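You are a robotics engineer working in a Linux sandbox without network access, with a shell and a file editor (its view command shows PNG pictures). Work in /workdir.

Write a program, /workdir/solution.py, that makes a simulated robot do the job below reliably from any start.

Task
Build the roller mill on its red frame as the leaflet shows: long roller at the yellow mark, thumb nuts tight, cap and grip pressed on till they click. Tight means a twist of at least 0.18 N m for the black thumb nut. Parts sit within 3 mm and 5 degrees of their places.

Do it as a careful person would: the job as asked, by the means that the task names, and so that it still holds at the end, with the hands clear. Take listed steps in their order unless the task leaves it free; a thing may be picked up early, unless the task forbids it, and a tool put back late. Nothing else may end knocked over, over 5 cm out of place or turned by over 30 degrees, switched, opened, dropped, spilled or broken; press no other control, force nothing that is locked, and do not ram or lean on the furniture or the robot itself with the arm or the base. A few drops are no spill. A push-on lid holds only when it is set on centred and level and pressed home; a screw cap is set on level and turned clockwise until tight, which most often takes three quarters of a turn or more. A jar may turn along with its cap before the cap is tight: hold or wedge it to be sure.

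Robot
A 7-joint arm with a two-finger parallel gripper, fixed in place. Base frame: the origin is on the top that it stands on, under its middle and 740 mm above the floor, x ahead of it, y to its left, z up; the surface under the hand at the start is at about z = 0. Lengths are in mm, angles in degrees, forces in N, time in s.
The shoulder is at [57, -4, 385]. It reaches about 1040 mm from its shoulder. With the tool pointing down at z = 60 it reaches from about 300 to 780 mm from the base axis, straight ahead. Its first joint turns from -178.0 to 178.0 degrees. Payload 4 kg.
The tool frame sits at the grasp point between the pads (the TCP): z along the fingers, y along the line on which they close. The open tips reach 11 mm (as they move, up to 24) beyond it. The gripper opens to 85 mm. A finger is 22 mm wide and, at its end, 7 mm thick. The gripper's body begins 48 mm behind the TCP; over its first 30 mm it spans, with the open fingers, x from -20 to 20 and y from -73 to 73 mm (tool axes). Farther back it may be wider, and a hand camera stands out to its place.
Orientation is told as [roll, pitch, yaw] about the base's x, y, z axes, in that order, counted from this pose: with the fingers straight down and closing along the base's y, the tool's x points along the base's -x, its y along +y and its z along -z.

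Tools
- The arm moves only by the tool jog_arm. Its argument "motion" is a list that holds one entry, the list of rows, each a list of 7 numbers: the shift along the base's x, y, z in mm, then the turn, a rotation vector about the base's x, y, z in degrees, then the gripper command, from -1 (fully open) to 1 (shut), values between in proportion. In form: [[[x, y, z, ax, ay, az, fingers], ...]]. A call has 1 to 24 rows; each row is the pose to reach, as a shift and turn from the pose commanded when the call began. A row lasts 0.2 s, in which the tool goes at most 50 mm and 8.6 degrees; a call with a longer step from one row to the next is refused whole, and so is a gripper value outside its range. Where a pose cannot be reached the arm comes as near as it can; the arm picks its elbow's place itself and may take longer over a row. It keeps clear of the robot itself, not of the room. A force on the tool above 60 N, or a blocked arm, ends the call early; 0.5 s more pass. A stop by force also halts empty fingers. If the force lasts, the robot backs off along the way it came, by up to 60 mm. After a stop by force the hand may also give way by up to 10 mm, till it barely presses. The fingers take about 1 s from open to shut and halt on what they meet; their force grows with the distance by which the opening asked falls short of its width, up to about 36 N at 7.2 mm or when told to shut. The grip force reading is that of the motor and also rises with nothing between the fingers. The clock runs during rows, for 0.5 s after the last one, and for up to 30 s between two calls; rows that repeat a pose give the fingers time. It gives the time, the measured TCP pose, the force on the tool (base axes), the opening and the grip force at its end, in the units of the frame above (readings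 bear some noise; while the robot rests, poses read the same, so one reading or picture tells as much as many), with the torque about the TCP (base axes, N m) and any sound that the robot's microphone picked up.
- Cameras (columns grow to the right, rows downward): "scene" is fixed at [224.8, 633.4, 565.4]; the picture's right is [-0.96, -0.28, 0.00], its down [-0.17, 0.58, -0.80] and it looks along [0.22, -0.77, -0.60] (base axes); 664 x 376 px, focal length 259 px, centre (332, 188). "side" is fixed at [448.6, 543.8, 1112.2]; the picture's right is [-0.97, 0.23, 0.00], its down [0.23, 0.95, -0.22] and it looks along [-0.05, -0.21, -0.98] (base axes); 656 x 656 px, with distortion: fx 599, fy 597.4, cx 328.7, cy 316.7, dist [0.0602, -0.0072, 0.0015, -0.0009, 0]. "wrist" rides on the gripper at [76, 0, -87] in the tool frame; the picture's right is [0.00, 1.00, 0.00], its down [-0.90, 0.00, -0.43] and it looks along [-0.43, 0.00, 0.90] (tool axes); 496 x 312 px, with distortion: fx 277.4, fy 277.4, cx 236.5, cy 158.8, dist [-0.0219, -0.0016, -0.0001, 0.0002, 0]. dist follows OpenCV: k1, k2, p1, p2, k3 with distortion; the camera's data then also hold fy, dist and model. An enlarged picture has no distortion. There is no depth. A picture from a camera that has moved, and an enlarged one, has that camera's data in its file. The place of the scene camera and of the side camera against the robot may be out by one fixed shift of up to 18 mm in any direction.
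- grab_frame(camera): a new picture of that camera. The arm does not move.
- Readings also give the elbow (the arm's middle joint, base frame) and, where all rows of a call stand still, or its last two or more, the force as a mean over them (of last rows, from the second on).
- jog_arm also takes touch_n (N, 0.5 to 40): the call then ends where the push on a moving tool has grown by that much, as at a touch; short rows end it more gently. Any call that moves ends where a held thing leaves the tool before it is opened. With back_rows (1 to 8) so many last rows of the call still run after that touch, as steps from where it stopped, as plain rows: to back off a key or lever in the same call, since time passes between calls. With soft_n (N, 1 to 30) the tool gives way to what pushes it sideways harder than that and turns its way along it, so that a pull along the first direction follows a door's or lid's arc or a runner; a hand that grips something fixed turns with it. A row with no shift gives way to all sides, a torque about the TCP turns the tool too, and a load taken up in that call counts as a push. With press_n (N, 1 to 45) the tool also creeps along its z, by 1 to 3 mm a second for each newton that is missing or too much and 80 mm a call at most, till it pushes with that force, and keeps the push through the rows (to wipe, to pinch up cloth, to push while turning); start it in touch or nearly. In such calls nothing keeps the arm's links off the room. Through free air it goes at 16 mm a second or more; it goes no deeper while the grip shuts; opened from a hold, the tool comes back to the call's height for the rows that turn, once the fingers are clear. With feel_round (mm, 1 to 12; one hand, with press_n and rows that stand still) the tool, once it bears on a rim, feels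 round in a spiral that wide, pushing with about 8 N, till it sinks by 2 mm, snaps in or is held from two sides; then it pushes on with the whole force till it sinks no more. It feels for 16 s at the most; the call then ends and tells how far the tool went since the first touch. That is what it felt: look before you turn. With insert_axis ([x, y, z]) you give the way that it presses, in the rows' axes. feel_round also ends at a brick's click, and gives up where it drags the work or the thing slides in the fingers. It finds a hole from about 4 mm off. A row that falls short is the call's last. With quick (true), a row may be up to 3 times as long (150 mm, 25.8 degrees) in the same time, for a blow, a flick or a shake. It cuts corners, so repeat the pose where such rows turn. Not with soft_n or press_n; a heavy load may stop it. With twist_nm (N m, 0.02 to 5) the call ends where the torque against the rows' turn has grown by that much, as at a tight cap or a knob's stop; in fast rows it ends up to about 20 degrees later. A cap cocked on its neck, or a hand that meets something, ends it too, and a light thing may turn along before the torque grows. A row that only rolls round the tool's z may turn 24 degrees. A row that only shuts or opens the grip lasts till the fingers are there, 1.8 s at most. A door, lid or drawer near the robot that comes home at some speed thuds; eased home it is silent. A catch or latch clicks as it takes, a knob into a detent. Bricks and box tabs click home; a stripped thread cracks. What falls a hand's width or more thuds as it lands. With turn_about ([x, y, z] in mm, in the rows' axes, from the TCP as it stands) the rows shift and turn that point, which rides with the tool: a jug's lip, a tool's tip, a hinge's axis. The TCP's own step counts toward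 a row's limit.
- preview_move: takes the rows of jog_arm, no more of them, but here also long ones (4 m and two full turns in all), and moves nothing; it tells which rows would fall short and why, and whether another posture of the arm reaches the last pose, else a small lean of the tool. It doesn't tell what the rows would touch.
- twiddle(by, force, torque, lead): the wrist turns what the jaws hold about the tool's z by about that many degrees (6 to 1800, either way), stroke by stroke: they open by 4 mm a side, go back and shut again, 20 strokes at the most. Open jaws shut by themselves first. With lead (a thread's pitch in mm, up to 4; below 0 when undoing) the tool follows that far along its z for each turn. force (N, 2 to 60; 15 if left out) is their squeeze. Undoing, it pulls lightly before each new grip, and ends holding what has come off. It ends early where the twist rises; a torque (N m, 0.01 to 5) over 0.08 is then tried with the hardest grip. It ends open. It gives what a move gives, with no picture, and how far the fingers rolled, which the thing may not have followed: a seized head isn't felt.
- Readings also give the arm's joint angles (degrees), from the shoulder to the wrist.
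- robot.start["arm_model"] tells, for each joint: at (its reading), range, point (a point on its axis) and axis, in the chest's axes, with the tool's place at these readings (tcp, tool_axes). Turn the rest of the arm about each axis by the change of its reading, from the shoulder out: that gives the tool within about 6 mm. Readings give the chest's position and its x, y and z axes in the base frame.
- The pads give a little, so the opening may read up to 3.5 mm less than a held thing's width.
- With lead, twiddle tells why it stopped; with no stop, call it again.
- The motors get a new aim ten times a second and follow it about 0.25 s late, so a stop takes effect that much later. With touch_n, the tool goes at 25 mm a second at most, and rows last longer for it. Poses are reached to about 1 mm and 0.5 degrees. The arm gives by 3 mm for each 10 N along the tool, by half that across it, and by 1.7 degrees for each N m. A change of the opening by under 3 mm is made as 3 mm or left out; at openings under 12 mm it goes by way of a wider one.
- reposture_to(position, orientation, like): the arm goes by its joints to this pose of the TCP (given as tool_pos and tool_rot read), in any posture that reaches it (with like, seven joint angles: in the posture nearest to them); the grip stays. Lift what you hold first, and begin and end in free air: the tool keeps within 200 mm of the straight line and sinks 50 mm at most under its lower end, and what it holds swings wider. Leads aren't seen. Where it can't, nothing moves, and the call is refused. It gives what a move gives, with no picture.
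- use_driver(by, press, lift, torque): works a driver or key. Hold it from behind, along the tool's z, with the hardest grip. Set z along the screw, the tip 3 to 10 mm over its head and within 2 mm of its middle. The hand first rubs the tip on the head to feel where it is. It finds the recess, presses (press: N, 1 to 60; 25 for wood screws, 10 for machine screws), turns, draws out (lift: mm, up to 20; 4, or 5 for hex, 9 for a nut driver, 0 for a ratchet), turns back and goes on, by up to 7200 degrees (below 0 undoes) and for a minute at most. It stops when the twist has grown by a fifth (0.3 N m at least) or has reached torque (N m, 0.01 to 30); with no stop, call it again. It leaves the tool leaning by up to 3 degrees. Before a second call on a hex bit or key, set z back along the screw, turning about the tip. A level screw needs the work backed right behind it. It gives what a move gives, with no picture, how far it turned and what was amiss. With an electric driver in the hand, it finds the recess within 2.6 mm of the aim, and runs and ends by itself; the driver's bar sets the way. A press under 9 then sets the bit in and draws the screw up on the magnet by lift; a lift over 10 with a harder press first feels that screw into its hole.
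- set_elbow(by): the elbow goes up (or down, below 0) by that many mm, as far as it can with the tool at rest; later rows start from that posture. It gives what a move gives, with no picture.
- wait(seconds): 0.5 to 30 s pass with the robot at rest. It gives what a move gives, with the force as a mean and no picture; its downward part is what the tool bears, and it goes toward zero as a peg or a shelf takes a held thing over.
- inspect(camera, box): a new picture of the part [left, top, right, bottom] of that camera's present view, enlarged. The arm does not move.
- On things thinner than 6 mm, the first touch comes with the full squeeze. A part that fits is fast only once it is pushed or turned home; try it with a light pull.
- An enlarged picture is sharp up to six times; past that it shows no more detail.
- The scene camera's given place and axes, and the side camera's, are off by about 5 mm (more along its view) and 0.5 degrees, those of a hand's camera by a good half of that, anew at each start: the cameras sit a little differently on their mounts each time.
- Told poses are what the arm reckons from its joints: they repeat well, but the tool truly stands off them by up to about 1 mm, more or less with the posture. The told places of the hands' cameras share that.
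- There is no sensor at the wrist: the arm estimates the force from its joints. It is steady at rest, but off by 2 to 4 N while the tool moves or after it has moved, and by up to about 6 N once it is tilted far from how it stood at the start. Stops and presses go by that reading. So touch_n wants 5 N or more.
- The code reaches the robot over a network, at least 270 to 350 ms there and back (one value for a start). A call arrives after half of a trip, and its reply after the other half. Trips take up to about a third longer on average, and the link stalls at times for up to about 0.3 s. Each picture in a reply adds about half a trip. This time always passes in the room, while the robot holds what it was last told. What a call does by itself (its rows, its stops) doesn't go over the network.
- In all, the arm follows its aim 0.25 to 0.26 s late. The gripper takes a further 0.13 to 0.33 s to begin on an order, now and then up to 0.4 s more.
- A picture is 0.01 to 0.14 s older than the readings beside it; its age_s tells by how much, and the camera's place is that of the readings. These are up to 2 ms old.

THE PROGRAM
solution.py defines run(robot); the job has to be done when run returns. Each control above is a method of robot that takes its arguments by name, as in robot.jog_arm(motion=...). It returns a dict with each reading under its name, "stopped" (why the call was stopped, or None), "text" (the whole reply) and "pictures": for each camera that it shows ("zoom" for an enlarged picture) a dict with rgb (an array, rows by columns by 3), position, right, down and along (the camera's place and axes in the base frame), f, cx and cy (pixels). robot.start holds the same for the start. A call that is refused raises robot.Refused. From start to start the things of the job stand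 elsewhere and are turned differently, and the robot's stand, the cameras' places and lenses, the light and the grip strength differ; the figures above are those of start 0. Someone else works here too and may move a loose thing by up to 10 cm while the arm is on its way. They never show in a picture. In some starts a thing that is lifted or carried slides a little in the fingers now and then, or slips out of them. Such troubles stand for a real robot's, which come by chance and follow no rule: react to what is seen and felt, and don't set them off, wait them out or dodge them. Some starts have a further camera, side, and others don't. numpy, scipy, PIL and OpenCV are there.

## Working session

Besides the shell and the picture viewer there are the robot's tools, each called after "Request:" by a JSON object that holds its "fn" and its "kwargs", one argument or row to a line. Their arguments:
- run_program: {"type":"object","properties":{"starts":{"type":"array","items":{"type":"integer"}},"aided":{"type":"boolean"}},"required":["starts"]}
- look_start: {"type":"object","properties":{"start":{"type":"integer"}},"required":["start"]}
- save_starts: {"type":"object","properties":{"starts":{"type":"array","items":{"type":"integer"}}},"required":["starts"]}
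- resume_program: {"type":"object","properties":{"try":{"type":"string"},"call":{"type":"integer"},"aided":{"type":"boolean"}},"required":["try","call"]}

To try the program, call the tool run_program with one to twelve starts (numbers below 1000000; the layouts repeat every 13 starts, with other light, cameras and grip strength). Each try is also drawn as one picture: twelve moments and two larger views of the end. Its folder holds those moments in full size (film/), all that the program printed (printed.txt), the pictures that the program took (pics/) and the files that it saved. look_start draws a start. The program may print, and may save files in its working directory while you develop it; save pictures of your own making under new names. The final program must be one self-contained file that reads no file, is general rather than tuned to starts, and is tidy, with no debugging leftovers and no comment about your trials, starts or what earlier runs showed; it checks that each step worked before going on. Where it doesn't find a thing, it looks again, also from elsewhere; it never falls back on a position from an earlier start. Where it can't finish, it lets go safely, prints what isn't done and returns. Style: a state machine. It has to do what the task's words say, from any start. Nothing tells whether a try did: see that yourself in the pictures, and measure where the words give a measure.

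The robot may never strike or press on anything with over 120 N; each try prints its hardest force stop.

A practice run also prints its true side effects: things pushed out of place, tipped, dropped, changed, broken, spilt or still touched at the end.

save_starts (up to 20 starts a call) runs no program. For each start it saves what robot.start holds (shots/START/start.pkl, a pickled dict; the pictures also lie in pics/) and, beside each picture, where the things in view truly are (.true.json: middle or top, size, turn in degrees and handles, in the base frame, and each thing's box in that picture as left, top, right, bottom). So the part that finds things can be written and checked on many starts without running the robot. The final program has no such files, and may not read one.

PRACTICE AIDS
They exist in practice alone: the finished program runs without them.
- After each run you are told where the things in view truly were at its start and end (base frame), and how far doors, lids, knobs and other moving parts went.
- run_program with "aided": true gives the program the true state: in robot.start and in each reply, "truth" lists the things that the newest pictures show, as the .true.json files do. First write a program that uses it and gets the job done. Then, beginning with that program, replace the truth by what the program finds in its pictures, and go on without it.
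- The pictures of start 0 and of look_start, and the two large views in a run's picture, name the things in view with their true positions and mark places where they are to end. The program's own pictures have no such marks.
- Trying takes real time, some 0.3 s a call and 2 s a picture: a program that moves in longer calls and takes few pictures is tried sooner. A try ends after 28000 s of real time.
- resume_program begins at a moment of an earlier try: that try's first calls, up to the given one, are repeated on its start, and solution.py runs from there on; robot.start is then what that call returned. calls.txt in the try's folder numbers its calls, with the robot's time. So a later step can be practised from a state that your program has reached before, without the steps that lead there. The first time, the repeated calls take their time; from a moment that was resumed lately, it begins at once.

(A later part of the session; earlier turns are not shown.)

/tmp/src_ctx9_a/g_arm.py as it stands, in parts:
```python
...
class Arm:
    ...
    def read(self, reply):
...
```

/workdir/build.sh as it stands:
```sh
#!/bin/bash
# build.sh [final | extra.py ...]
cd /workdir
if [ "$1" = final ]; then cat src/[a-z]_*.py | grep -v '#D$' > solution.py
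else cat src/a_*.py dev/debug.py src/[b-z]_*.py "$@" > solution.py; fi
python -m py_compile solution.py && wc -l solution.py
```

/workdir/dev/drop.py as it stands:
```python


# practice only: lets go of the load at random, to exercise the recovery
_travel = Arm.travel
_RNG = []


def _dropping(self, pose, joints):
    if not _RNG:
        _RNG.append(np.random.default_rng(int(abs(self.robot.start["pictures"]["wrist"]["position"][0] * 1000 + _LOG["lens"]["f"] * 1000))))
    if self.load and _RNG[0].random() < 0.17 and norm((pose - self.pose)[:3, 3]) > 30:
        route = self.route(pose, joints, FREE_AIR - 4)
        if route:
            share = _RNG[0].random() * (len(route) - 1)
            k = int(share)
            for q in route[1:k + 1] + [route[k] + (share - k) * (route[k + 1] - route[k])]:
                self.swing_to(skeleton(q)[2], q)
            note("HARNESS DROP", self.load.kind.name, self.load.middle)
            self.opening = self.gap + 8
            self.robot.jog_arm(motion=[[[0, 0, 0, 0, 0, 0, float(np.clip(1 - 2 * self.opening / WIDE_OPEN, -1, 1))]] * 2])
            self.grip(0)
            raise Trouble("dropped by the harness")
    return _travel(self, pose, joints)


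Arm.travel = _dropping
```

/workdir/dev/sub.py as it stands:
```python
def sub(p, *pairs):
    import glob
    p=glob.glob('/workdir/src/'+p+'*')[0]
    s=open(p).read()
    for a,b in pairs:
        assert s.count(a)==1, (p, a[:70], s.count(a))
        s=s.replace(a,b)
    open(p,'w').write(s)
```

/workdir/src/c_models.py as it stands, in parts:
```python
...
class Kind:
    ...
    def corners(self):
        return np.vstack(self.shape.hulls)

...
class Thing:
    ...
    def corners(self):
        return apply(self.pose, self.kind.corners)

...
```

```bash
cd /workdir; cat src/i_plan.py
```

```text
# ---------------------------------------------------------------- planning holds and ways

MOST_LEAN, MOST_STAGE_LEAN = 60, 83  # of the hand, where it takes a thing and where it puts one down
STAGE_HEIGHT = 25.0


@dataclass(frozen=True)
class Care:
    """The margins of a plan."""
    wary: float = 0.0  # the extra room left to loose things
    room: float = 0.8  # the least room between the hand and what it is not to touch
    air: float = FREE_AIR  # the room from which on the arm may move by its joints
    drops: tuple = (0, 1, 2.5, 4)  # the heights above its target at which a thing may be let go


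CARES = (Care(wary=6, drops=(0, 1)), Care(wary=6), Care(), Care(air=7))
LEAST_CARE = Care(room=0.1, air=6, drops=(0, 1, 2.5, 4, 6.5))


@dataclass
class Reach:
    """A pose of the hand at a thing, and the pose in free air from which it goes there in a straight line."""
    pose: np.ndarray
    gate: np.ndarray
    joints: np.ndarray  # at the gate
    opening: float
    drop: float = 0.0  # how far above its target a held thing is let go


@dataclass
class Move:
    """How a thing is taken, and where it is put down for a new hold if it can't go straight to its seat.

    Without a hold, the shut fingertips press on it and drag it till they are at way_out.
    """
    thing: Thing
    hold: np.ndarray  # its pose in the tool
    width: float
    reach: Reach
    way_out: np.ndarray
    stage: list = None


@lru_cache(maxsize=None)
def holds(kind, flip, lean, upright):
    """The ways to hold a kind with the tool at this turn and lean to its axis, as (cost, its pose in the tool, width)."""
    found = []
    sine, cosine = abs(heading(lean)[1::-1])
    for number, (x, low, high, width) in enumerate(kind.pinches):
        if kind.balance and not upright and not low < kind.balance < high:
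            continue
        contact = np.linspace((x, 0, low), (x, 0, high), 30)
        for aside, deeper in product((0, -3, 3, -6, 6, -8.5, 8.5), (-4, -3, -2, -1, 0, 1.5, 3, 4.5, 6, 8)):
            depth = cosine * (high - low) / 2 + deeper
            tool = shift(*contact.mean(0)) @ hand_turn(flip, lean) @ shift(aside, 0, depth - tip(width))
            across, _, along = apply(inverse(tool), contact).T
            share = np.mean((abs(across) < 10.5) & (along < tip(width) + 0.01 - 2.5 * sine))
            if share * (high - low) >= min(0.45 * (high - low), 12):
                hands = [(round(width + 1.5), 0), (round(width + 10), 0), (round(width + 10), 8), (round(width + 10), 20)]
                points = np.vstack([fingers(gap).skin - UP * back for gap, back in hands])
                if kind.shape.distance(apply(tool, points)).min() > 0.4:
                    cost = 0.25 * abs(deeper - 6 * sine) + 0.08 * abs(aside) + 3 * (1 - share) + 1.2 * min(number, 1)
                    found.append((cost, inverse(tool), width))
    return sorted(found, key=lambda hold: hold[0])


def alike(kind, pose):
    """The poses in which a thing can be held in the same way."""
    level = abs(pose[2, 2]) > 0.95
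    if kind.period in (180, 360):
        return np.array([pose @ spin(z=turn) for turn in range(0, 360, kind.period)])
    return np.array([pose @ spin(z=turn) for turn in (range(0, 360, 15) if level else bearing(pose[2]) + np.array([0, 180]))])


@lru_cache(maxsize=None)
def two_ends(across, length, height):
    """A lying thing of this size, as a block that is pinched from end to end."""
    shape = Shape().solid(-across / 2, across / 2, -length / 2, length / 2, -height / 2, height / 2)
    return Kind("two ends", shape, ((0, -height / 5, height / 5, length),), period=180)


def handles(thing, turned):
    """What a thing can be held by: all of it (None), its handle or, if it lies and is not to be turned over, its two ends."""
    kind, axis = thing.kind, thing.pose[:3, 2]
    if kind.handle:
        return [None, kind.handle]
    if turned or abs(thing.tilt - 90) > 25 or kind.size[2] > WIDE_OPEN - 9:
        return [None]
    across = unit(np.cross(axis, UP))
    block = rigid(np.array([across, axis, np.cross(across, axis)]).T, thing.middle)
    return [None, (two_ends(*np.ptp(apply(inverse(block), thing.corners), axis=0).round(1)), inverse(thing.pose) @ block)]


def either_way(things):
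    """The things, and a lying one whose ends are alike once more with its other end taken for its top."""
    for thing in things:
        yield thing
        if thing.kind.reversible and thing.tilt > 45:
            thing.pose = thing.upended
            yield thing


def lowest_tip(hand, width):
    return apply(hand, [(x, y, tip(width)) for x in (-11, 11) for y in (-width / 2, width / 2)])[:, 2].min()


class Planner:
    def __init__(self, world):
        self.world = world
        self.care = Care()
        self.taken = ()  # the thing that the plan is about
        self.takings = {}  # what has been worked out for it
        self.failed = []  # poses of the hand that have been tried in vain

    def untried(self, poses, costs):
        """The indices of the poses that are within reach and have not failed, cheapest first."""
        return [k for k in np.argsort(costs)[:np.isfinite(costs).sum()] if all(apart(poses[k], pose) > 5 for pose in self.failed)]

    def touches(self, points):
        return self.world.clearance(points, self.taken, self.care.wary, self.care.room) < self.care.room

    def fits(self, pose, gaps):
        return not any(self.touches(apply(pose, hand_points(round(gap))[::every])) for every, gap in product((13, 1), gaps))

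    def gate(self, pose, way, points, least, thing, passing):
        """The first pose along this way at which the points are in free air, if the passing ones touch nothing."""
        for distance in np.arange(6, 220, 6.0):
            moved = shift(*way * distance) @ pose
            if distance >= least and self.world.clearance(apply(moved, points), thing) >= self.care.air:
                return moved
            if self.touches(apply(moved, passing)):
                return None
        return None

    def taking(self, thing, poses, width):
        """The easiest of these poses at which the hand can take the thing: (reach, way out), or None."""
        poses = (pose for pose in poses[self.untried(poses, easiness(poses))]
                 if self.fits(pose, (width + 8, width)) and self.world.posture(pose) is not None)
        socketed = thing.corners[:, 2].min() > 25 or thing.corners[:, 2].min() < self.world.level(thing.middle) - 3
        ways = [UP] + [unit(UP + heading(a)) for a in range(0, 360, 45) if not socketed]
        for vertical, opening, pose in product((False, True)[:1 + (thing.tilt < 15)], (min(width + 13, WIDE_OPEN), width + 8), islice(poses, 6)):
            if not self.fits(pose, (opening,)):
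                continue
            fingers_open, fingers_shut = hand_points(round(opening)), hand_points(round(width))
            gate = self.gate(pose, UP if vertical else -pose[:3, 2], fingers_open, 48, (), fingers_open)
            loaded = np.vstack([fingers_shut, apply(inverse(pose) @ thing.pose, thing.kind.shape.skin)])
            for way in ways if gate is not None else ():
                way_out = self.gate(pose, way, loaded, 24, self.taken, fingers_shut if socketed else loaded)
                joints = None if way_out is None else self.world.posture(gate, pose, way_out)
                if joints is not None:
                    return Reach(pose, gate, joints, opening), way_out
        return None

    def placing(self, thing, hold, width, targets, height, sweep):
        """The easiest way to put a held thing at one of the targets from this height above it, or None.

        The fingers let go a little above the target where they need the room; sweep lists the turns that the hand makes there.
        """
        self.taken, drops = (thing,), self.care.drops
        poses = np.array(targets) @ inverse(hold)
        loaded = np.vstack([hand_points(round(width)), apply(hold, thing.kind.shape.skin)])

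        def turned(k, above):
            return [turned_about(shift(z=above) @ poses[k], targets[k][:3, 3], spin(z=angle)) for angle in sweep]

        swept = np.array([turned(k, 0) for k in range(len(poses))])
        costs = easiness(swept.reshape(-1, 4, 4)).reshape(len(poses), -1).max(1) + easiness(shift(z=height) @ poses)
        roomy = (k for k in self.untried(poses, costs) if all(self.fits(pose, (width + 6,)) for pose in turned(k, drops[-1])))
        for above, opening, k in product(drops, (width + 10, width + 6), islice(roomy, 8)):
            hands = turned(k, above)
            if all(self.fits(pose, (opening, width)) for pose in hands):
                gate = self.gate(hands[0], UP, loaded, height - above, self.taken, hand_points(round(opening)))
                joints = None if gate is None else self.world.posture(gate, *hands)
                if joints is not None:
                    return Reach(hands[0], gate, joints, opening, above)
        return None

    def placing_as_held(self, thing, hold, width, targets, height, sweep):
        """The same for a thing that is in the fingers, which leaves less to choose."""
        for self.care in (*CARES[1:3], LEAST_CARE):
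            reach = self.placing(thing, hold, width, targets, height, sweep)
            if reach:
                return reach
        return None

    def options(self, thing, kind, pose, targets, most_lean):
        """The holds on a kind at this pose that suit the targets too, as (poses of the hand, hold, width), best first."""
        sources, options = alike(kind, pose), []
        for lean, flip in product(np.arange(-180, 180, 7.5), (0, 180) if kind.period in (180, 360) else (0,)):
            at_source, at_target = (np.degrees(np.arccos(np.clip(-(np.array(poses) @ hand_turn(flip, lean))[:, 2, 2], -1, 1)))
                                    for poses in (sources, targets))
            if at_source.min() > MOST_LEAN + 1 or at_target.min() > most_lean + 1:
                continue
            usable = []
            for cost, hold, width in holds(kind, flip, lean, thing.tilt < 15 and targets[0][2, 2] > 0.95):
                poses = sources[at_source <= MOST_LEAN + 1] @ inverse(hold)
                fall = max(0, 1 - lowest_tip(targets[np.argmin(at_target)] @ inverse(hold), width))
                if lowest_tip(poses[0], width) > self.world.level(thing.middle) + 1.25 and fall < 4:
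                    usable.append((cost + fall / 2 + at_source.min() / 15 + at_target.min() / 15, poses, hold, width))
            ease = easiness(usable[0][1]).min() if usable else np.inf
            options += [(cost + ease, *rest) for cost, *rest in usable[:4] + usable[4:20:3] if np.isfinite(ease)]
        return [option[1:] for option in sorted(options, key=lambda option: option[0])]

    def move(self, thing, targets, height, most_lean, sweep=(0,), handle=None):
        """A way to take a thing that also serves to put it at one of the targets, or None."""
        self.taken = (thing,)
        kind, offset = handle or (thing.kind, np.eye(4))
        for poses, hold, width in self.options(thing, kind, thing.pose @ offset, np.array(targets) @ offset, most_lean):
            key = thing, self.care.wary, self.care.air, poses.tobytes()
            if key not in self.takings:
                self.takings[key] = self.taking(thing, poses, width)
            if self.takings[key]:
                reach, way_out = self.takings[key]
                hold = inverse(reach.pose) @ thing.pose if thing.kind.period or handle else hold
                if self.placing(thing, hold, width, targets, height, sweep):
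                    return Move(thing, hold, width, reach, way_out)
        return None

    def free_spots(self, thing):
        """Places on the bare table with room round them, where the arm works easily."""
        world = self.world
        spots = np.array([heading(a) * radius for a, radius in product(range(-90, 84, 4), range(420, 640, 30))])
        spots = spots[world.inside_table(spots) > 70]
        room = np.array([min([world.clearance(spot + [(0, 0, 1.0), (0, 0, 15.0), (0, 0, 60.0)], (thing,), 0, 110, False)]
                             + [norm(spot - place) - 30 for place in world.clutter]) for spot in spots])
        chosen = []
        for k in np.argsort(norm(spots - thing.middle) / 30 - room):
            if room[k] > 0.5 * thing.kind.size[:2].max() + 25 and all(norm(spots[k] - spot) > 70 for spot in chosen):
                chosen.append(spots[k])
        return chosen[:4]

    def stages(self, thing):
        """Sets of poses in which a thing can be put down on the table: the most upright first, and last as it is now."""
        kind, spots = thing.kind, self.free_spots(thing)
        attitudes = [[spin(y=tilt) @ spin(z=roll) for roll in range(0, 360, {0: 180, 60: 15}.get(kind.period, kind.period) if tilt else 360)]
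                     for tilt in kind.put_at]
        if thing.tilt > kind.put_at[0] - 10:
            attitudes.append([rigid(pose[:3, :3]) for pose in (thing.pose, *alike(kind, thing.pose)[:2])])
        for turns, spot in product(attitudes, spots):
            yield [shift(*spot) @ spin(z=yaw) @ rest for yaw, rest in product(range(0, 360, 30), map(kind.resting, turns))]

    def direct(self, thing, step, seats, cares=CARES):
        """A move that takes a thing to its seat, or None."""
        for self.care in cares:
            move = self.move(thing, seats, step.entry + LOOK_HEIGHT, step.most_lean, step.sweep)
            if move:
                return move
        return None

    def leads_on(self, thing, stage, step, seats):
        """Those poses of a stage from which a thing can go on to its seat, or at least be put down more upright."""
        pose, care, verdicts = thing.pose, self.care, {}

        def verdict(there):
            axes = tuple(np.rint(10 * there[:3, 2 * (thing.kind.period < 180):3]).flat)
            if axes not in verdicts:
                thing.pose = there
                better = (each for each in self.stages(thing) if tilt_of(each[0]) < thing.tilt - 20)
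                verdicts[axes] = bool(self.direct(thing, step, seats, CARES[2:3])
                                      or any(self.move(thing, each, STAGE_HEIGHT, MOST_STAGE_LEAN) for each in islice(better, 1)))
            return verdicts[axes]

        kept = list(filter(verdict, stage))
        thing.pose, self.care = pose, care
        return kept

    def restage(self, thing, step, seats):
        """A move that puts a thing down out of the way, or where it is easier to take, or None."""
        for stage in self.stages(thing):
            turned = abs(tilt_of(stage[0]) - thing.tilt) > 1
            for self.care, handle in product(CARES[1:], handles(thing, turned)) if tilt_of(stage[0]) < thing.tilt + 1 else ():
                move = stage and self.move(thing, stage, STAGE_HEIGHT, MOST_STAGE_LEAN, handle=handle)
                if move and thing.kind is step.kind:
                    stage = self.leads_on(thing, stage, step, seats)
                    move = stage and self.move(thing, stage, STAGE_HEIGHT, MOST_STAGE_LEAN, handle=handle)
                if move:
                    move.stage = stage
                    return move
        return None

    def dragging(self, thing):
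        """A move that drags a thing toward a free spot, to where it has more room, or None."""
        world, skin = self.world, apply(thing.pose, thing.kind.shape.skin)
        self.taken, self.care = (thing,), CARES[-1]
        spots = np.array(self.free_spots(thing) + [EASY_RADIUS * unit(thing.middle)])
        top = skin[np.argmax(skin[:, 2] - norm((skin - thing.middle)[:, :2]))]

        def room(way):
            return world.clearance(skin + way, self.taken, 0, 80, False)

        ways = [heading(a) * far for a, far in product(range(0, 360, 15), (25, 50, 80))]
        ways = [way for way, inside in zip(ways, world.inside_table(thing.middle + ways)) if inside > min(60, norm(way))
                and all(room(way * share + 2 * UP) > min(room(2 * UP), 0) - 1.5 for share in steps(0.1, 1, 0.1))]
        for way in sorted(ways, key=lambda way: norm(spots - thing.middle - way).min() / 4 - room(way + 12 * UP))[:12]:
            poses = np.array([shift(*top) @ hand_turn(bearing(way) + turn, lean) @ shift(-11 * np.sign(lean), 0, -tip(0))
                              for lean, turn in product((0, -20, 20, -40, 40), range(0, 360, 30))])
            for pose in poses[self.untried(poses, easiness(poses) + np.arange(len(poses)) / 6)]:
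                if all(self.fits(shift(*way * share) @ pose, (0,)) for share in steps(0, 1, 0.2)):
                    gate = self.gate(pose, UP, hand_points(0), 24, (), hand_points(0))
                    joints = None if gate is None else world.posture(gate, pose, shift(*way) @ pose)
                    if joints is not None:
                        return Move(thing, None, 0, Reach(pose, gate, joints, 0), shift(*way) @ pose)
        return None

    def plan(self, step, seats):
        """The next move toward a step: its part to its seat or to a better place, else a neighbour out of the way, else a drag."""
        self.takings = {}
        things = sorted(self.world.loose(step.kind), key=lambda thing: (round(thing.tilt / 45), norm(thing.middle - seats[0][:3, 3])))
        neighbours = [other for thing in things[:1] for other in self.world.near(thing, 45) if other not in things]
        low = [thing for thing in things if np.ptp(thing.corners[:, 2]) < 60]
        moves = chain((self.direct(thing, step, seats) for thing in either_way(things)),
                      (self.restage(thing, step, seats) for thing in either_way(things + neighbours)), map(self.dragging, low))
        return next(filter(None, moves), None)
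```

```bash
cd /workdir; cat src/l_job.py; cat src/j_steps.py
```

```text
# ---------------------------------------------------------------- the state machine

SEARCH_HEIGHT = 380.0
TOUCH = 8.0
SEATED = 2.5  # a part that stops no higher than this above its seat has gone in
HEXAGON_PLAY, SHAFT_PLAY = 4.0, 1.0
CRANK_TOLERANCE = 2.0
TWISTS = (2.5, -2.5, 0, 5, -5, 8, -8, 0, 11.5, -11.5, 0, 15, -15, 22, -22, 30)  # tried in turn; 0 stands for feeling round
NUT_TWIST, NUT_PITCH, NUT_START, NUT_TURNS = 0.3, 1.25, 6.5, 6
MOST_TROUBLES = 12  # in one step


class State(Enum):
    FIND_ROOM = auto()
    FIND_PARTS = auto()
    PLAN = auto()
    DRAG = auto()
    TAKE = auto()
    PUT_DOWN = auto()
    FIT = auto()
    PRESS_HOME = auto()
    CHECK = auto()
    REVIEW = auto()
    RECOVER = auto()
    FINISH = auto()
    DONE = auto()


class Job:
    def __init__(self, robot):
        self.robot, self.world = robot, World()
        self.arm = Arm(robot, self.world)
        self.camera = Camera(robot, self.arm)
        self.finder = Finder(robot, self.world, self.arm, self.camera)
        self.mill = Mill(self.world, self.camera, self.finder)
        self.planner = Planner(self.world)
        self.step = self.mill.next_step()
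        self.move = self.focus = None

    def run(self):
        state = State.FIND_ROOM
        state = restore(self, state)  #D
        while state is not State.DONE:
            note("STATE", state.name, self.step.name)  #D
            mark(self, state)  #D
            try:
                state = getattr(self, state.name.lower())()
            except Exception as trouble:
                note("TROUBLE", trouble, "" if isinstance(trouble, Trouble) else __import__("traceback").format_exc())  #D
                print(f"{self.step.name}: {trouble}")
                self.step.troubles += 1
                state = State.DONE if state is State.FINISH else State.RECOVER if self.step.troubles < MOST_TROUBLES else State.FINISH
        undone = [step.name for step in self.mill.steps if step.thing is None]
        print("Not done: " + ", ".join(undone) if undone else "The mill is built.")

    # ---- the states

    def find_room(self):
        """Finds the frame and the leaflet, and calibrates the hand camera."""
        world, finder = self.world, self.finder
        self.arm.line(shift(z=max(0, SEARCH_HEIGHT - self.arm.pose[2, 3])) @ self.arm.aim)
        if not finder.survey(finder.table_in_scene(), lambda view: finder.find_board(FRAME, view), lambda: world.one(FRAME)):
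            raise Trouble("the frame was not found")
        finder.find_leaflet(finder.calibrate())
        self.focus, self.mill.home = self.mill.frame.middle, self.mill.frame.pose
        return State.FIND_PARTS

    def find_parts(self):
        """Searches until every part is known, so that none is knocked over unseen."""
        world, finder, missing = self.world, self.finder, self.mill.missing
        if missing():
            self.arm.grip(WIDE_OPEN)
        if any(kind in missing() for kind, _ in TRAY_PLACES):
            finder.check_tray()
        if not world.one(TRAY):
            beside = apply(self.mill.frame.pose, (280, 0, 0))
            if not finder.survey(beside, lambda view: finder.find_board(TRAY, view), lambda: world.one(TRAY)):
                raise Trouble("the tray was not found")
            world.things += [Thing(kind, world.one(TRAY).pose @ shift(*at)) for kind, at in TRAY_PLACES if kind in missing()]
        for slant in (8, 28):
            finder.survey(self.focus, lambda view: finder.find_parts(view, missing), lambda: not missing(), slant)
            if self.step.kind in missing() and self.step.troubles and not self.step.thing:
                self.mill.search_seat(self.step)
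            finder.take_in_likely(missing)
        finder.search_tops(self.focus, missing)
        finder.take_in_likely(missing)
        world.unknown_below = 0.0
        return State.PLAN

    def plan(self):
        """Chooses the part for the next step and the way to take it."""
        if self.mill.unchecked():
            self.mill.go_see(self.mill.unchecked()[0].thing.middle)
            return State.CHECK
        if self.mill.next_step() is None:
            return State.REVIEW
        self.step = self.mill.next_step()
        self.move = self.planner.plan(self.step, self.mill.seats(self.step))
        if self.move is None:
            self.planner.failed.clear()
            things = self.finder.mistaken = self.world.loose(self.step.kind)
            neighbours = [other for thing in things for other in self.world.near(thing, 45) if other.score < 1]
            for thing in dict.fromkeys(neighbours + things):
                self.lose(thing)
            self.step.troubles += 2
            raise Trouble(f"there is no {self.step.kind.name} that the hand can take")
        note("  plan", self.move.thing.kind.name, self.move.thing.middle, "tilt", self.move.thing.tilt, "lean", angle_between(self.move.reach.pose[:3, 2], -UP), "stage" if self.move.stage else "direct", self.planner.care)  #D
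        return State.DRAG if self.move.hold is None else State.TAKE

    def drag(self):
        """Draws a part that the fingers can't get round to where they can."""
        arm, move = self.arm, self.move
        if not self.approach(move.reach):
            return State.PLAN
        self.planner.failed.append(move.reach.pose)
        if arm.line(shift(z=5) @ move.reach.pose, 4, touch_n=10):
            arm.line(shift(z=-min(12, lowest_tip(move.reach.pose, 0) - 2)) @ move.reach.pose, 1, touch_n=6)
        arm.line(shift(*(move.way_out - move.reach.pose)[:3, 3]) @ arm.aim, 3.5, press_n=TOUCH, insert_axis=[0, 0, -1])
        arm.ease_off()
        arm.line(shift(z=20) @ arm.aim, 4, touch_n=25)
        move.thing.pose = shift(*(arm.pose - move.reach.pose)[:3, 3] * (1, 1, 0)) @ move.thing.pose
        self.lose(move.thing)
        self.back_off()
        self.step.troubles += 1
        return State.FIND_PARTS if self.step.troubles < MOST_TROUBLES else State.FINISH

    def take(self):
        """Looks at the part from close by, grips it and lifts it."""
        arm, move, thing, reach = self.arm, self.move, self.move.thing, self.move.reach
        if not self.approach(reach):
            return State.PLAN
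        before = copy(thing)
        if not self.finder.refit(thing):
            self.planner.failed.append(reach.pose)
            self.lose(thing)
            raise Trouble(f"the {thing.kind.name} is no longer there")
        if norm(thing.corners - before.corners).max() > 6:
            return State.PLAN
        change = thing.pose @ inverse(before.pose)
        arm.go(change @ reach.gate)
        if not arm.line(change @ reach.pose, 4, touch_n=10) and apart(arm.pose, change @ reach.pose) > 1.5:
            self.planner.failed.append(reach.pose)
            raise Trouble("the fingers met something")
        arm.grip(0)
        if not move.width - 4.5 < arm.gap < move.width + 2:
            self.finder.mistaken.append(thing)
            self.lose(thing)
            raise Trouble("the fingers did not close on the part")
        arm.load, arm.hold = thing, shift(*(inverse(arm.pose) @ change @ reach.pose)[:3, 3] * (1, 0, 1)) @ move.hold
        arm.go(change @ move.way_out, 4, touch_n=15)
        self.look_at_load()
        return State.PUT_DOWN if move.stage else State.FIT

    def put_down(self):
        """Sets the part down on the table, to take it again in a better way."""
        arm = self.arm
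        for stage in chain(filter(None, [self.move.stage]), self.planner.stages(arm.load)):
            reach = self.carry(stage, STAGE_HEIGHT)
            if reach:
                break
        else:
            raise Trouble("there is no place to put the part down")
        target = nearest(stage, arm.load.pose)
        hand = target @ inverse(arm.hold)
        arm.go(shift(z=8) @ hand, 4, touch_n=12)
        arm.line(shift(z=max(-2.5, 0.7 - lowest_tip(hand, arm.gap)) - 8) @ arm.aim, 1, touch_n=6)
        thing = self.let_go(reach, target)
        self.step.troubles += 0.5
        if thing.tilt > 10 and thing.kind in (BUSH, GEAR, CRANK):
            self.lose(thing)
        return State.FIND_PARTS if self.step.troubles < MOST_TROUBLES else State.FINISH

    def fit(self):
        """Carries the part to the mill, lines it up by sight and puts it in place."""
        arm, mill, step = self.arm, self.mill, self.step
        reach = self.carry(mill.seats(step), step.entry + LOOK_HEIGHT, step.sweep)
        if not reach:
            return State.PUT_DOWN
        mill.refit()
        mill.sight(step)
        seat = nearest(mill.seats(step), arm.load.pose)
        arm.settle(seat @ shift(z=step.entry + 5) @ inverse(arm.hold))
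        self.camera.look(apply(seat, step.kind.corners * (1, 1, 0) + UP * step.entry), 15)  #D
        way = {NUT: self.screw_on, GEAR: self.mesh, CRANK: self.set_crank, CAP: self.push_on, GRIP: self.push_on}
        seat = way[step.kind](seat) if step.kind in way else self.lower(seat, reach.drop)
        step.thing = self.let_go(reach, seat)
        step.thing.loose, step.checked = False, step.kind is NUT
        if mill.next_step() and mill.next_step().kind is PLATE:
            mill.doubt(PANEL)
        return State.PRESS_HOME if step.kind in (CAP, GRIP) and not arm.heard_click else State.CHECK

    def press_home(self):
        """Presses with the shut fingertips on a push fit that has not clicked yet."""
        arm, step = self.arm, self.step
        top = apply(step.thing.pose, UP * step.kind.size[2])
        arm.go(shift(z=max(0, top[2] + 20 - lowest_tip(arm.pose, 0))) @ arm.aim, 4)
        arm.grip(0)
        above = shift(*top - apply(arm.pose, UP * (tip(0) + 20))) @ arm.aim
        arm.go(above, 4, touch_n=12)
        arm.line(shift(z=-20) @ above, 1.5, touch_n=TOUCH)
        clicked = arm.press(-UP, (15, 25, 35, 44))
        arm.go(shift(z=30) @ above, 4)
        arm.grip(self.move.reach.opening)
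        if not clicked:
            self.mill.undo(step)
            raise Trouble("no click was heard")
        return State.CHECK

    def check(self):
        """Makes sure by sight that the parts are in place, from other sides too if they don't seem to be."""
        mill = self.mill
        for step in mill.unchecked():
            thing = step.thing
            sightings = [mill.sighting(thing)]
            for turn in (120, 240):
                if not sightings[-1][0] and mill.go_see(thing.middle, self.camera.facing() + turn):
                    sightings.append(mill.sighting(thing))
            step.checked, thing.pose, match = max(sightings, key=lambda sighting: sighting[::2])
            if not step.checked:
                mill.undo(step)
                if match < SEEN:
                    self.lose(thing)
                raise Trouble(f"the {step.name} does not sit in its place")
        return State.PLAN

    def review(self):
        """Measures how the crank of the finished mill points, and turns it by its grip if it is off."""
        arm, mill = self.arm, self.mill
        (crank,), (grip,) = mill.built(CRANK), mill.built(GRIP)
        mill.go_see(crank.middle, bearing(crank.pose[:3, 0]) + 90)
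        pose, match = mill.wobble_fit(self.camera.look(crank.corners, 12), crank)
        note("  review", match, mill.crank_error(pose), angle_between(pose[:3, 2], UP))  #D
        if match < SEEN or abs(mill.crank_error(pose)) < CRANK_TOLERANCE:
            return State.FINISH
        crank.pose, grip.pose = pose, pose @ inverse(crank.pose) @ grip.pose
        self.move = self.planner.move(grip, [grip.pose], STAGE_HEIGHT, 8)
        if self.move is None or not self.approach(self.move.reach):
            raise Trouble("the crank could not be turned to its place")
        turn = turned_about(np.eye(4), pose[:3, 3], spin(z=-mill.crank_error(pose)))
        arm.go(self.move.reach.pose, 4, touch_n=10)
        arm.grip(0)
        arm.load, arm.hold = grip, inverse(arm.pose) @ grip.pose
        arm.go(turn @ arm.aim, 1)
        crank.pose = turn @ crank.pose
        self.let_go(self.move.reach, grip.pose)
        self.step.troubles += 2
        return State.REVIEW if self.step.troubles < MOST_TROUBLES else State.FINISH

    def recover(self):
        """Gets the hand clear after a trouble, and goes on from what is still known."""
        self.get_clear()
        if self.arm.load:
            return State.FIT if self.step.troubles % 3 < 2 and not self.move.stage else State.PUT_DOWN
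        return State.FIND_ROOM if self.focus is None else State.FIND_PARTS

    def finish(self):
        """Leaves nothing in the hand, and the hand clear of everything."""
        arm = self.arm
        self.get_clear()
        if arm.load:
            if not any(self.carry(stage, STAGE_HEIGHT) for stage in self.planner.stages(arm.load)):
                print(f"The {arm.load.kind.name} is set down where it is.")
            arm.line(shift(z=-arm.load.corners[:, 2].min()) @ arm.aim, 3, touch_n=6)
            arm.grip(arm.gap + 12)
            arm.load = None
        arm.line(shift(z=60) @ arm.aim, 4, touch_n=15)
        self.camera.look()  #D
        return State.DONE

    # ---- handling a part

    def approach(self, reach):
        """Goes to the gate of a reach, which is left out of later plans if there is no way to it."""
        if not self.arm.load:
            self.arm.grip(reach.opening)
        if self.arm.travel(reach.gate, reach.joints):
            return True
        self.planner.failed.append(reach.pose)
        return False

    def look_at_load(self):
        """Measures how the part sits in the fingers."""
        if self.arm.gap < self.move.width - 4.5:
            raise Trouble("the part slipped out of the fingers")
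        self.finder.refit_load()

    def carry(self, targets, height, sweep=(0,)):
        """Brings the load over one of the targets; gives the planned reach, or None if this hold serves for none."""
        arm = self.arm
        for _ in range(6):
            hold = arm.hold
            reach = self.planner.placing_as_held(arm.load, hold, self.move.width, targets, height, sweep)
            if reach is None:
                break
            if self.approach(reach):
                self.look_at_load()
                if apart(hold, arm.hold) < 1.5:
                    return reach
        return None

    def let_go(self, reach, pose):
        """Leaves the load at this pose, and gives it."""
        arm, thing = self.arm, self.arm.load
        arm.grip(reach.opening)
        arm.load, thing.pose = None, pose
        arm.line(shift(z=reach.gate[2, 3] - arm.aim[2, 3]) @ arm.aim, 4, touch_n=15)
        self.back_off()
        return thing

    def lose(self, thing):
        self.world.things.remove(thing)
        self.world.unknown_below = thing.kind.size.max() + 30
        self.focus = thing.middle
        if norm((thing.middle - self.mill.frame.middle)[:2]) < 250:
            self.mill.doubt(PANEL, LONG_ROLLER, SHORT_ROLLER)

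    def back_off(self):
        """Draws the hand, and what it holds, up or back to where it has room; tells whether nothing held it back."""
        arm, world, places = self.arm, self.world, []
        for way in (UP,) if arm.load else (UP, -arm.pose[:3, 2]):
            most = -np.inf
            for far in range(0, 300, 6):
                points = apply(shift(*way * far) @ arm.pose, arm.outline())
                room = world.clearance(points, (arm.load,), table=False)
                if most > 1 and room < min(most, 6) - 1:
                    break
                most = max(most, room)
                places.append((way * far, min(room, points[:, 2].min() - world.unknown_below) - far / 100))
        way = max(places, key=lambda place: place[1])[0]
        return not way.any() or arm.line(shift(*way) @ arm.aim, 4, touch_n=20)

    def get_clear(self):
        """Keeps a part that is still held and comes free, and lets go of anything else."""
        arm = self.arm
        arm.ease_off()
        if arm.load and arm.load.loose:
            if arm.gap < self.move.width - 4.5:
                self.lose(arm.load)
            elif self.back_off():
                return
        arm.load = None
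        if arm.opening == 0 and arm.gap > 2:
            arm.grip(arm.gap + 10)
        self.back_off()

    # ---- putting a part in place; each way gives the pose in which the part ends

    def height(self, seat):
        return (self.arm.load.pose - seat)[:3, 3] @ seat[:3, 2]

    def sink(self, seat, above):
        """Lowers the load till it is this far above its seat or catches; tells whether it got there."""
        arm = self.arm
        arm.line(shift(*seat[:3, 2] * (above - self.height(seat))) @ arm.aim, 1.5, touch_n=TOUCH)
        note("  lowered to", arm.load.pose[:3, 3] - seat[:3, 3], "above", above, "F", arm.force)  #D
        if arm.gap < self.move.width - 4.5:
            raise Trouble("the part slipped out of the fingers")
        return self.height(seat) < above + SEATED

    def lower(self, seat, above):
        """Lowers the load; where it catches, it is turned a little, or feels round for the way in."""
        arm = self.arm
        if self.sink(seat, above):
            return seat
        turned = seat
        for twist in {GEAR: TWISTS, CRANK: TWISTS, GRIP: ()}.get(arm.load.kind, (0, 0)):
            if twist:
                turned = seat @ spin(z=twist)
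                arm.go(turned @ shift(z=self.height(seat) + 2) @ inverse(arm.hold), 2)
            else:
                arm.jog(np.zeros((2, 6)), press_n=TOUCH, feel_round=3, insert_axis=(-seat[:3, 2]).tolist())
                arm.aim = arm.pose
            if self.sink(turned, above):
                return turned
        raise Trouble("the part would not go in")

    def turn_shaft(self, seat, turn, overshoot=0.0):
        """Turns a roller by the part that sits on its hexagon."""
        arm, roller = self.arm, self.mill.carrier(self.step)
        note("  turn shaft by", turn)  #D
        for angle in filter(None, (turn + overshoot, -overshoot)):
            arm.go(turned_about(arm.aim, seat[:3, 3], spin(z=angle)), 2)
        roller.pose = roller.pose @ spin(z=turn)
        return seat @ spin(z=turn)

    def mesh(self, seat):
        """Slips a gear half onto its shaft, turns it to suit the crank or the other gear, and lowers it."""
        mill = self.mill
        seat = self.lower(seat, 10.5)
        others = mill.built(GEAR)
        turn = wrap(15 - mill.yaw(others[0].pose) - mill.yaw(seat), 30) if others else wrap(CRANK_TURN - 30 - mill.yaw(seat), 60)
        seat, apart_by = self.turn_shaft(seat, turn, np.sign(turn) * HEXAGON_PLAY), np.eye(4)
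        if others:
            apart_by = shift(*SHAFT_PLAY * unit((seat - others[0].pose)[:3, 3]))
            self.arm.settle(apart_by @ seat @ shift(z=10.5) @ inverse(self.arm.hold))
        return inverse(apart_by) @ self.lower(apart_by @ seat, 0)

    def set_crank(self, seat):
        seat = self.lower(seat, 0)
        return self.turn_shaft(seat, -self.mill.crank_error(seat))

    def screw(self, seat, way):
        """Turns a nut on (1) or off (-1) till something stops that; gives the turns made and what stopped it."""
        arm, rolled, stopped = self.arm, 0.0, None
        while not stopped and rolled < 2 * 360 * NUT_TURNS:
            reply = self.robot.twiddle(by=way * 1080, force=20, torque=NUT_TWIST * (1 if way > 0 else 2), lead=way * NUT_PITCH)
            stopped, rolled = arm.read(reply), rolled + max(abs(reply["fingers rolled"]), 90)
            arm.aim, arm.opening = arm.pose, arm.gap if way > 0 else 0
            note("  nut now at", arm.load.pose[:3, 3] - seat[:3, 3], rolled)  #D
            arm.line(shift(*(seat - arm.load.pose)[:3, 3] * (1, 1, 0)) @ arm.aim, 1)
        return rolled / 360, stopped or ""

    def screw_on(self, seat):
        """Sets a nut on its rod and turns it till the twist shows that it is tight."""
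        self.lower(seat, NUT_START)
        turns, stopped = self.screw(seat, 1)
        if "torque asked" in stopped and turns > 0.7 * NUT_TURNS:
            return seat
        self.screw(seat, -1)
        raise Trouble("the nut did not run down and tighten")

    def push_on(self, seat):
        """Sets a push fit on its pin and presses as hard as the fingers' hold allows; the crank is then levelled by its grip."""
        arm, carrier = self.arm, self.mill.carrier(self.step)
        arm.heard_click = False
        self.lower(seat, 2)
        arm.press(-seat[:3, 2], (10, 14, 19))
        if carrier.kind is CRANK and self.finder.refit_load():
            carrier.pose = self.mill.crank_place()
            arm.go(nearest(self.mill.seats(self.step), seat) @ inverse(arm.hold), 1)
        return self.mill.seats(self.step)[0]


def run(robot):
    robot = Counted(robot)  #D
    Job(robot).run()
# ---------------------------------------------------------------- the leaflet's steps

LOOK_HEIGHT = 34.0  # from this far above the mill the camera sees under a held part
CRANK_TURN = 60.0


@dataclass(eq=False)
class Step:
    name: str
    kind: Kind
    at: tuple  # its place on its carrier
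    entry: float  # how far above that place it first meets the mill
    carrier: "Step" = None  # the frame if none
    most_lean: float = 30.0
    sweep: tuple = (0,)  # the turns that the hand makes with it
    thing: Thing = None  # the part, once it is in place
    checked: bool = False  # whether it is known to sit there
    troubles: int = 0


def leaflet_steps():
    def pair(kind, offset, z, entry, **more):
        return [Step(f"{kind.name} at the {side} side", kind, (x, 0, z), entry, **more)
                for side, x in (("marked", offset), ("other", -offset))]

    def on_rollers(name, kind, z, entries, **more):
        return [Step(f"{name} on the {roller.kind.name}", kind, (0, 0, z), entry, roller, **more)
                for roller, entry in zip(rollers, entries)]

    bushes = pair(BUSH, HOLE, 19.8, 10.2)
    rollers = [Step(kind.name, kind, (0, 0, 4.1), 14, bush) for kind, bush in zip((LONG_ROLLER, SHORT_ROLLER), bushes)]
    crank = Step("crank", CRANK, (0, 0, 120), 18, rollers[0], most_lean=23, sweep=(0, -10, 10))
    return [*bushes, *pair(PANEL, SLOT, 30, 11.5), *rollers, *on_rollers("washer", WASHER, 74.3, (64, 45)),
            *pair(TUBE, ROD, 30, 96.3), Step("bearing plate", PLATE, (0, 0, 104), 58),
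            *on_rollers("upper bush", BUSH, 82, (56, 37)), *pair(NUT, ROD, 116, 10.3, most_lean=0, sweep=(0, -30, 50, 100, 150)),
            *on_rollers("gear", GEAR, 100, (38, 19), most_lean=15, sweep=(0, -35, -18, 18, 35)), crank,
            Step("grip", GRIP, (CRANK_PIN, 0, 9), 27, crank, most_lean=7), Step("cap", CAP, (0, 0, 130), 8, rollers[0], most_lean=0)]
```

```bash
cd /workdir; export OMP_NUM_THREADS=1; python - <<'E'
exec(open('dev/sub.py').read())
sub('i_', ("np.ptp(thing.corners[:, 2]) < 60]", "np.ptp(thing.corners[:, 2]) < 66]"))
E
cat src/c_models.py | head -210; ./build.sh; timeout 500 python dev/z8.py 31_18 2 24 crank
```

```text
# ---------------------------------------------------------------- the things of the job

HOLE, SLOT, ROD, CRANK_PIN = 17.0, 41.5, 66.0, 66.3
MARK = [(20.9, 39, 14.3), (17, 43, 14.3), (25, 43, 14.3)]  # points of the yellow mark on the frame
LEAFLET_LEAN = 30


@dataclass(eq=False)
class Kind:
    """A sort of thing. Its z axis is the one that points up in the finished mill."""
    name: str
    shape: Shape
    pinches: tuple = ()  # where the pads may take it: (x, lowest z, highest z, width along y)
    tilts: tuple = (0,)  # the turns about y at which it rests on a level top
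    period: int = 0  # the turn about z after which it looks the same; 0 for a round thing
    rolls: tuple = ()  # the turns about x at which it rests too
    put_at: tuple = (0, 90)  # the tilts at which it may be let go on the table
    reversible: bool = False  # either end may point up
    warm: bool = False  # bronze, wood, yellow or red, rather than grey
    black: bool = False
    balance: float = None  # the height of a heavy thing's centre of mass: held far beside it, the thing swings
    berth: float = 0.0  # the room that the hand always leaves it
    handle: tuple = None  # a round part of it by which it can be fetched from any side: (kind, pose)

    @cached_property
    def corners(self):
        return np.vstack(self.shape.hulls)

    @cached_property
    def middle(self):
        return (self.corners.min(0) + self.corners.max(0)) / 2

    @cached_property
    def size(self):
        return np.ptp(self.corners, axis=0)

    @cached_property
    def rests(self):
        return [self.resting(spin(y=tilt)) for tilt in self.tilts] + [self.resting(spin(x=roll)) for roll in self.rolls]

    def resting(self, turn):
        """Its pose at this turn on a level top, with its middle over the origin."""
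        pose = turn @ shift(*-self.middle)
        return shift(z=-apply(pose, self.corners)[:, 2].min()) @ pose


@dataclass(eq=False)
class Thing:
    kind: Kind
    pose: np.ndarray
    loose: bool = True
    score: float = 1.0  # how sure its finding was

    @property
    def middle(self):
        return apply(self.pose, self.kind.middle)

    @property
    def corners(self):
        return apply(self.pose, self.kind.corners)

    @property
    def tilt(self):
        return tilt_of(self.pose)

    @property
    def upended(self):
        return turned_about(self.pose, self.middle, spin(*180 * self.pose[:3, 1]))


def frame_shape():
    """The frame on its board; the yellow mark lies at +x, +y."""
    shape = Shape(1.5).solid(-110, 110, -50, 50, 0, 14).rectangle(-109.7, 109.7, -49.7, 49.7, 14)
    shape.solid(-83, 83, -28.9, 28.9, 14, 30).rectangle(-83, 83, -28.9, 28.9, 30).solid(-131, 131, -12, 12, 0, 4)
    for side in (-1, 1):
        shape.ring(8.5, 30, side * HOLE).core(4, 30, 125.3, side * ROD).ring(3.05, 126.3, side * ROD)
        x = side * SLOT
        shape.solid(x - 5.7, x + 5.7, -28.3, 28.3, 30, 41.5).rectangle(x - 5.7, x + 5.7, -28.3, 28.3, 41.5)
        shape.rectangle(x - 3.05, x + 3.05, -25.5, 25.5, 41.5)
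    return shape.rectangle(6, 35.8, 31.6, 47.5, 14.3).outline([(20.9, 32.3), (9.2, 46.4), (32.6, 46.4)], 14.3)


def tray_shape():
    shape = Shape(2).solid(-110, 110, -95, 95, 0, 28).rectangle(-110, 110, -95, 95, 28)
    for x in (-80, -25):
        shape.ring(9, 28, x, 60).ring(9, 28, x, 5).ring(6, 28, x, -60)
    for y in (60, 5):
        shape.core(7, 28, 36, 30, y).core(3.4, 36, 43.7, 30, y).core(3.4, 28, 50, 85, y)
    return shape.solid(29, 41, -84, -26, 28, 40).solid(79, 91, -84, -26, 28, 40)


def leaflet_shape():
    """The leaflet's sheet, with z up along it and y toward its reader."""
    shape = Shape(5).solid(-210, 210, -130, 0, 0, 297)
    for x in (-210, 210):
        shape.line((x, 0, 0), (x, 0, 297))
    return shape.line((-210, 0, 0), (210, 0, 0)).line((-210, 0, 297), (210, 0, 297))


def roller_shape(hexagon_top):
    shape = Shape(0.8).cylinder(5, 0, 14).cylinder(16.2, 14, 74, top=1, foot=1).cylinder(5, 74, 100.3)
    return shape.core(4.6, 100.3, hexagon_top)


def shaft_end(hexagon_top):
    """The hexagon of a roller's shaft, which shows how the roller is turned."""
    return Shape(0.4).core(4.2, 100, hexagon_top - 1.1).hexagon(8.66, hexagon_top - 1, 102)


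def gear_shape():
    tooth = [(13.55, -2.8, 0), (19.65, -1.05, 0), (19.65, 1.05, 0), (13.55, 2.8, 0)]
    teeth = np.vstack([apply(spin(z=30 * k), tooth) for k in range(12)])[:, :2]
    shape = Shape(0.6).core(19.6, 0, 8).outline(teeth, 0).outline(teeth, 8).cylinder(9.55, 8, 20)
    for tooth_tip in teeth[norm(teeth) > 19]:
        shape.line((*tooth_tip, 0), (*tooth_tip, 8))
    return shape.hexagon(9.05, 0).hexagon(9.05, 20)


def crank_shape():
    shape = Shape(0.8).cylinder(10.55, 0, 10).cylinder(4, 9, 36, CRANK_PIN, top=0.75).block(7, 75.8, -6.55, 6.55, 0, 8.9)
    hexagon = [heading(30 + 60 * k)[:2] * 5.22 for k in range(6)]
    return shape.outline(hexagon, 0).outline(hexagon, 10)


def with_plate(shape, foot):
    for side, z in product((-1, 1), (foot, foot + 12)):
        shape.ring(8.5, z, side * HOLE).ring(4.7, z, side * ROD)
    return shape.block(-83, 83, -28, 28, foot, foot + 12)


FRAME = Kind("frame", frame_shape(), period=360)
TRAY = Kind("tray", tray_shape(), period=360)
LEAFLET = Kind("leaflet", leaflet_shape(), period=360, berth=6)
BUSH = Kind("bush", Shape(0.6).cylinder(8, 0, 10.5, foot=1).cylinder(11, 10.5, 18, top=0.5).ring(6.55, 18).ring(5.6, 0),
            ((0, 11, 17.6, 22), (0, 1, 10, 16)), (0, 73, 90, 180), warm=True)
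PANEL = Kind("cheek panel", Shape(1.2).block(-2.4, 2.4, -24.9, 24.9, 0, 73.3),
             ((0, 50, 72, 50), (-2.4, 46, 54, 50), (2.4, 46, 54, 50)), (0, 90), 180, put_at=(90,), reversible=True)
ROLLER_PINCHES = ((0, 77, 112, 10), (0, 37, 59, 32.4))
LONG_ROLLER = Kind("long roller", roller_shape(129).cylinder(3.4, 129, 138, top=0.75), ROLLER_PINCHES, (0, 90), balance=48)
SHORT_ROLLER = Kind("short roller", roller_shape(119).ring(3.6, 119), ROLLER_PINCHES, (0, 90), balance=47)
WASHER = Kind("washer", Shape(0.6).cylinder(11.9, 0, 5).ring(6.1, 5), ((0, 0, 5, 24),), put_at=(0,), reversible=True)
TUBE = Kind("spacer tube", Shape(0.8).cylinder(7.9, 0, 74).ring(4.6, 74).ring(4.6, 0), ((0, 50, 73, 16),), (0, 90),
            reversible=True)
PLATE = Kind("bearing plate", with_plate(Shape(1.2), 0), ((0, 1.5, 12, 56), (-30, 1.5, 12, 56), (30, 1.5, 12, 56)),
             period=180, rolls=(90,), put_at=(0,), reversible=True, warm=True)
NUT = Kind("thumb nut", Shape(0.6).cylinder(9, 0, 4.6).cylinder(14.1, 4.6, 16.2, top=0.5).ring(4.85, 16.2).ring(4.85, 0),
           ((0, 5, 15.6, 28.5),), (0, 90, 180), black=True)
GEAR = Kind("gear", gear_shape(), ((0, 9.5, 20, 19), (0, 0.5, 7.5, 39)), (0, 90, 130, 180), 60, put_at=(0, 60, 90))
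PIN = Kind("crank pin", Shape(0.8).cylinder(4, 9, 36).core(32, 0, 11), ((0, 15, 35, 8),))
CRANK = Kind("crank", crank_shape(), ((24, 1.3, 8.9, 13),), (0, 161), 360, rolls=(90, -90), put_at=(0, 35, 65),
             handle=(PIN, shift(CRANK_PIN)))
CAP = Kind("cap", Shape(0.6).cylinder(9.55, 0, 13.8, top=2).ring(4, 0), ((0, 1.3, 11.6, 19),), (0, 90, 180), warm=True)
GRIP = Kind("grip", Shape(0.7).cylinder(11.05, 0, 40.1, top=3, foot=1).ring(5.3, 0).ring(11.05, 28.1),
            ((0, 12, 36, 22),), (0, 90, 180), warm=True)

MIRRORS = (LONG_ROLLER, SHORT_ROLLER, TUBE)  # their flanks take on the colours round them
PLATED_FRAME = with_plate(frame_shape(), 104)
SHAFT_ENDS = {LONG_ROLLER: shaft_end(130).cylinder(3.4, 130, 138, top=0.75),
              SHORT_ROLLER: shaft_end(119).hexagon(6.65, 119)}
CRANKED_END = Shape(0.5).cylinder(10.55, 120, 130).cylinder(3.4, 130, 138, top=0.75)  # the long roller's, with the crank's hub
TRAY_PLACES = [(WASHER, (30, 60, 36.3)), (WASHER, (30, 5, 36.3)), (TUBE, (85, 60, 28)), (TUBE, (85, 5, 28)),
               (PANEL, (35, -55, 28)), (PANEL, (85, -55, 28))]

# ---------------------------------------------------------------- the robot's own shape

STAND = Kind("stand", Shape(20).solid(-92, 122, -136, 217, 68, 102).core(122, 0, 68).core(52, 100, 300, 58)
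             .core(30, 100, 1500, -58, 170).core(47, 100, 112, -58, 170).core(48, 810, 1500, -5, 165), berth=4)
HAND_BODY = (Shape(4.5).solid(-22, 22, -77, 77, -102, -51).core(43, -170, -98).core(50, -340, -170)
             .solid(-59, -30, -19, 19, -170, -83).solid(38, 102, -16, 16, -170, -84).solid(30, 80, -49, 49, -178, -140))
CAMERA_ON_HAND = np.array([76.0, 0.0, -87.0])


def tip(gap):
    """How far the fingertips reach beyond the TCP."""
    return np.sqrt(57.15 ** 2 - (gap / 2 - 6.2) ** 2) - 32.75


@lru_cache(maxsize=None)
def fingers(gap):
    shape, inner, end = Shape(1.5), gap / 2, tip(gap)
    for side in (-1, 1):
        shape.solid(-11, 11, side * inner, side * (inner + 7), end - 38, end)
        shape.solid(-8, 8, side * (inner + 7), side * (inner + 13), end - 38, end - 6.5)
        shape.solid(-14, 14, side * (inner + 1), side * (inner + 20), -50, end - 38)
        shape.solid(-14, 14, side * (inner + 20), side * (inner + 33), -50, end - 43)
        shape.solid(-15, 15, side * (inner + 33), side * min(inner + 52, 76), -51, end - 54)
    return shape.solid(-20, 20, -26, 26, -51, -48)


@lru_cache(maxsize=None)
def hand_points(gap):
    return np.vstack([fingers(gap).skin, HAND_BODY.skin])


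def pad_sides(gap):
    """The grey sides of the pads, which the hand camera sees in every picture."""
    shape, end = Shape(1.0), tip(gap)
    for side in (-1, 1):
        for out in (1.85, 7.0):
            shape.line((11, side * (gap / 2 + out), end - 36), (11, side * (gap / 2 + out), end - 5))
        for z in (end - 36.95, end - 2.6):
            shape.trace(np.array([(11, side * (gap / 2 + out), z) for out in np.linspace(2.4, 6.4, 20)]), (0, 1, 0))
    return shape


2485 solution.py
0 crank [114. 185.  29.] 161 on mill [-390.  -61.   29.] NONE 10s
1 crank [359.  78.  10.] 90 on mill [-141.   38.   10.] DRAG stage0 direct 15s
2 crank [315.  60.  10.] 90 on mill [-159.   -5.   10.] stage0 direct 2s
3 crank [ 484. -181.   29.] 161 on mill [131. -55.  29.] stage65 stage0 direct 10s
4 crank [525. -22.  10.] 90 on mill [47. 86. 10.] stage0 direct 2s
5 crank [462. 185.  10.] 90 on mill [-144.  187.   10.] stage0 direct 2s
6 crank [358.  77.  29.] 161 on mill [-141.   37.   29.] DRAG stage65 stage0 direct 14s
7 crank [187.  98.  10.] 90 on mill [-276.  -70.   10.] DRAG DRAG DRAG stage0 direct 13s
8 crank [451. 109.  10.] 90 on mill [-98. 125.  10.] stage0 direct 3s
9 crank [331.  35.  29.] 161 on mill [-130.  -12.   29.] stage65 stage0 direct 8s
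10 crank [194. -63.  10.] 90 on mill [-157. -178.   10.] DRAG DRAG DRAG DRAG DRAG DRAG stage0 38s
11 crank [440. 147.  10.] 90 on mill [-133.  145.   10.] stage0 direct 2s
12 crank [316. 181.  29.] 161 on mill [-244.   80.   29.] DRAG stage65 stage0 direct 14s
13 crank [322. 137.  10.] 90 on mill [-208.   53.   10.] DRAG stage0 direct 14s
14 crank [322. -78.  10.] 90 on mill [-56. -98.  10.] DRAG DRAG DRAG DRAG DRAG DRAG DRAG 55s
15 crank [ 374. -141.   29.] 161 on mill [  25. -104.   29.] DRAG stage65 stage0 direct 33s
16 crank [227. -83.  10.] 90 on mill [-119. -169.   10.] DRAG DRAG DRAG DRAG DRAG DRAG DRAG 84s
17 crank [549.  35.  10.] 90 on mill [ 23. 143.  10.] stage0 direct 2s
18 crank [372. 194.  29.] 161 on mill [-215.  129.   29.] stage65 stage0 direct 8s
19 crank [334. -55.  10.] 90 on mill [-64. -73.  10.] DRAG DRAG DRAG DRAG DRAG DRAG DRAG 70s
20 crank [525.  55.  10.] 90 on mill [ -7. 140.  10.] capstage0 DRAG stage0 direct 15s
21 crank [ 362. -225.   29.] 161 on mill [  76. -173.   29.] DRAG stage65 stage0 direct 16s
22 crank [ 603. -154.   38.] 90 on mill [195.  48.  38.] stage0 direct 2s
23 crank [701. -55.  10.] 90 on mill [194. 187.  10.] stage0 direct 2s
```

```bash
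cd /workdir; ./build.sh dev/drop.py; cp -r src /tmp/src_ctx10_a
```

```text
2511 solution.py
```

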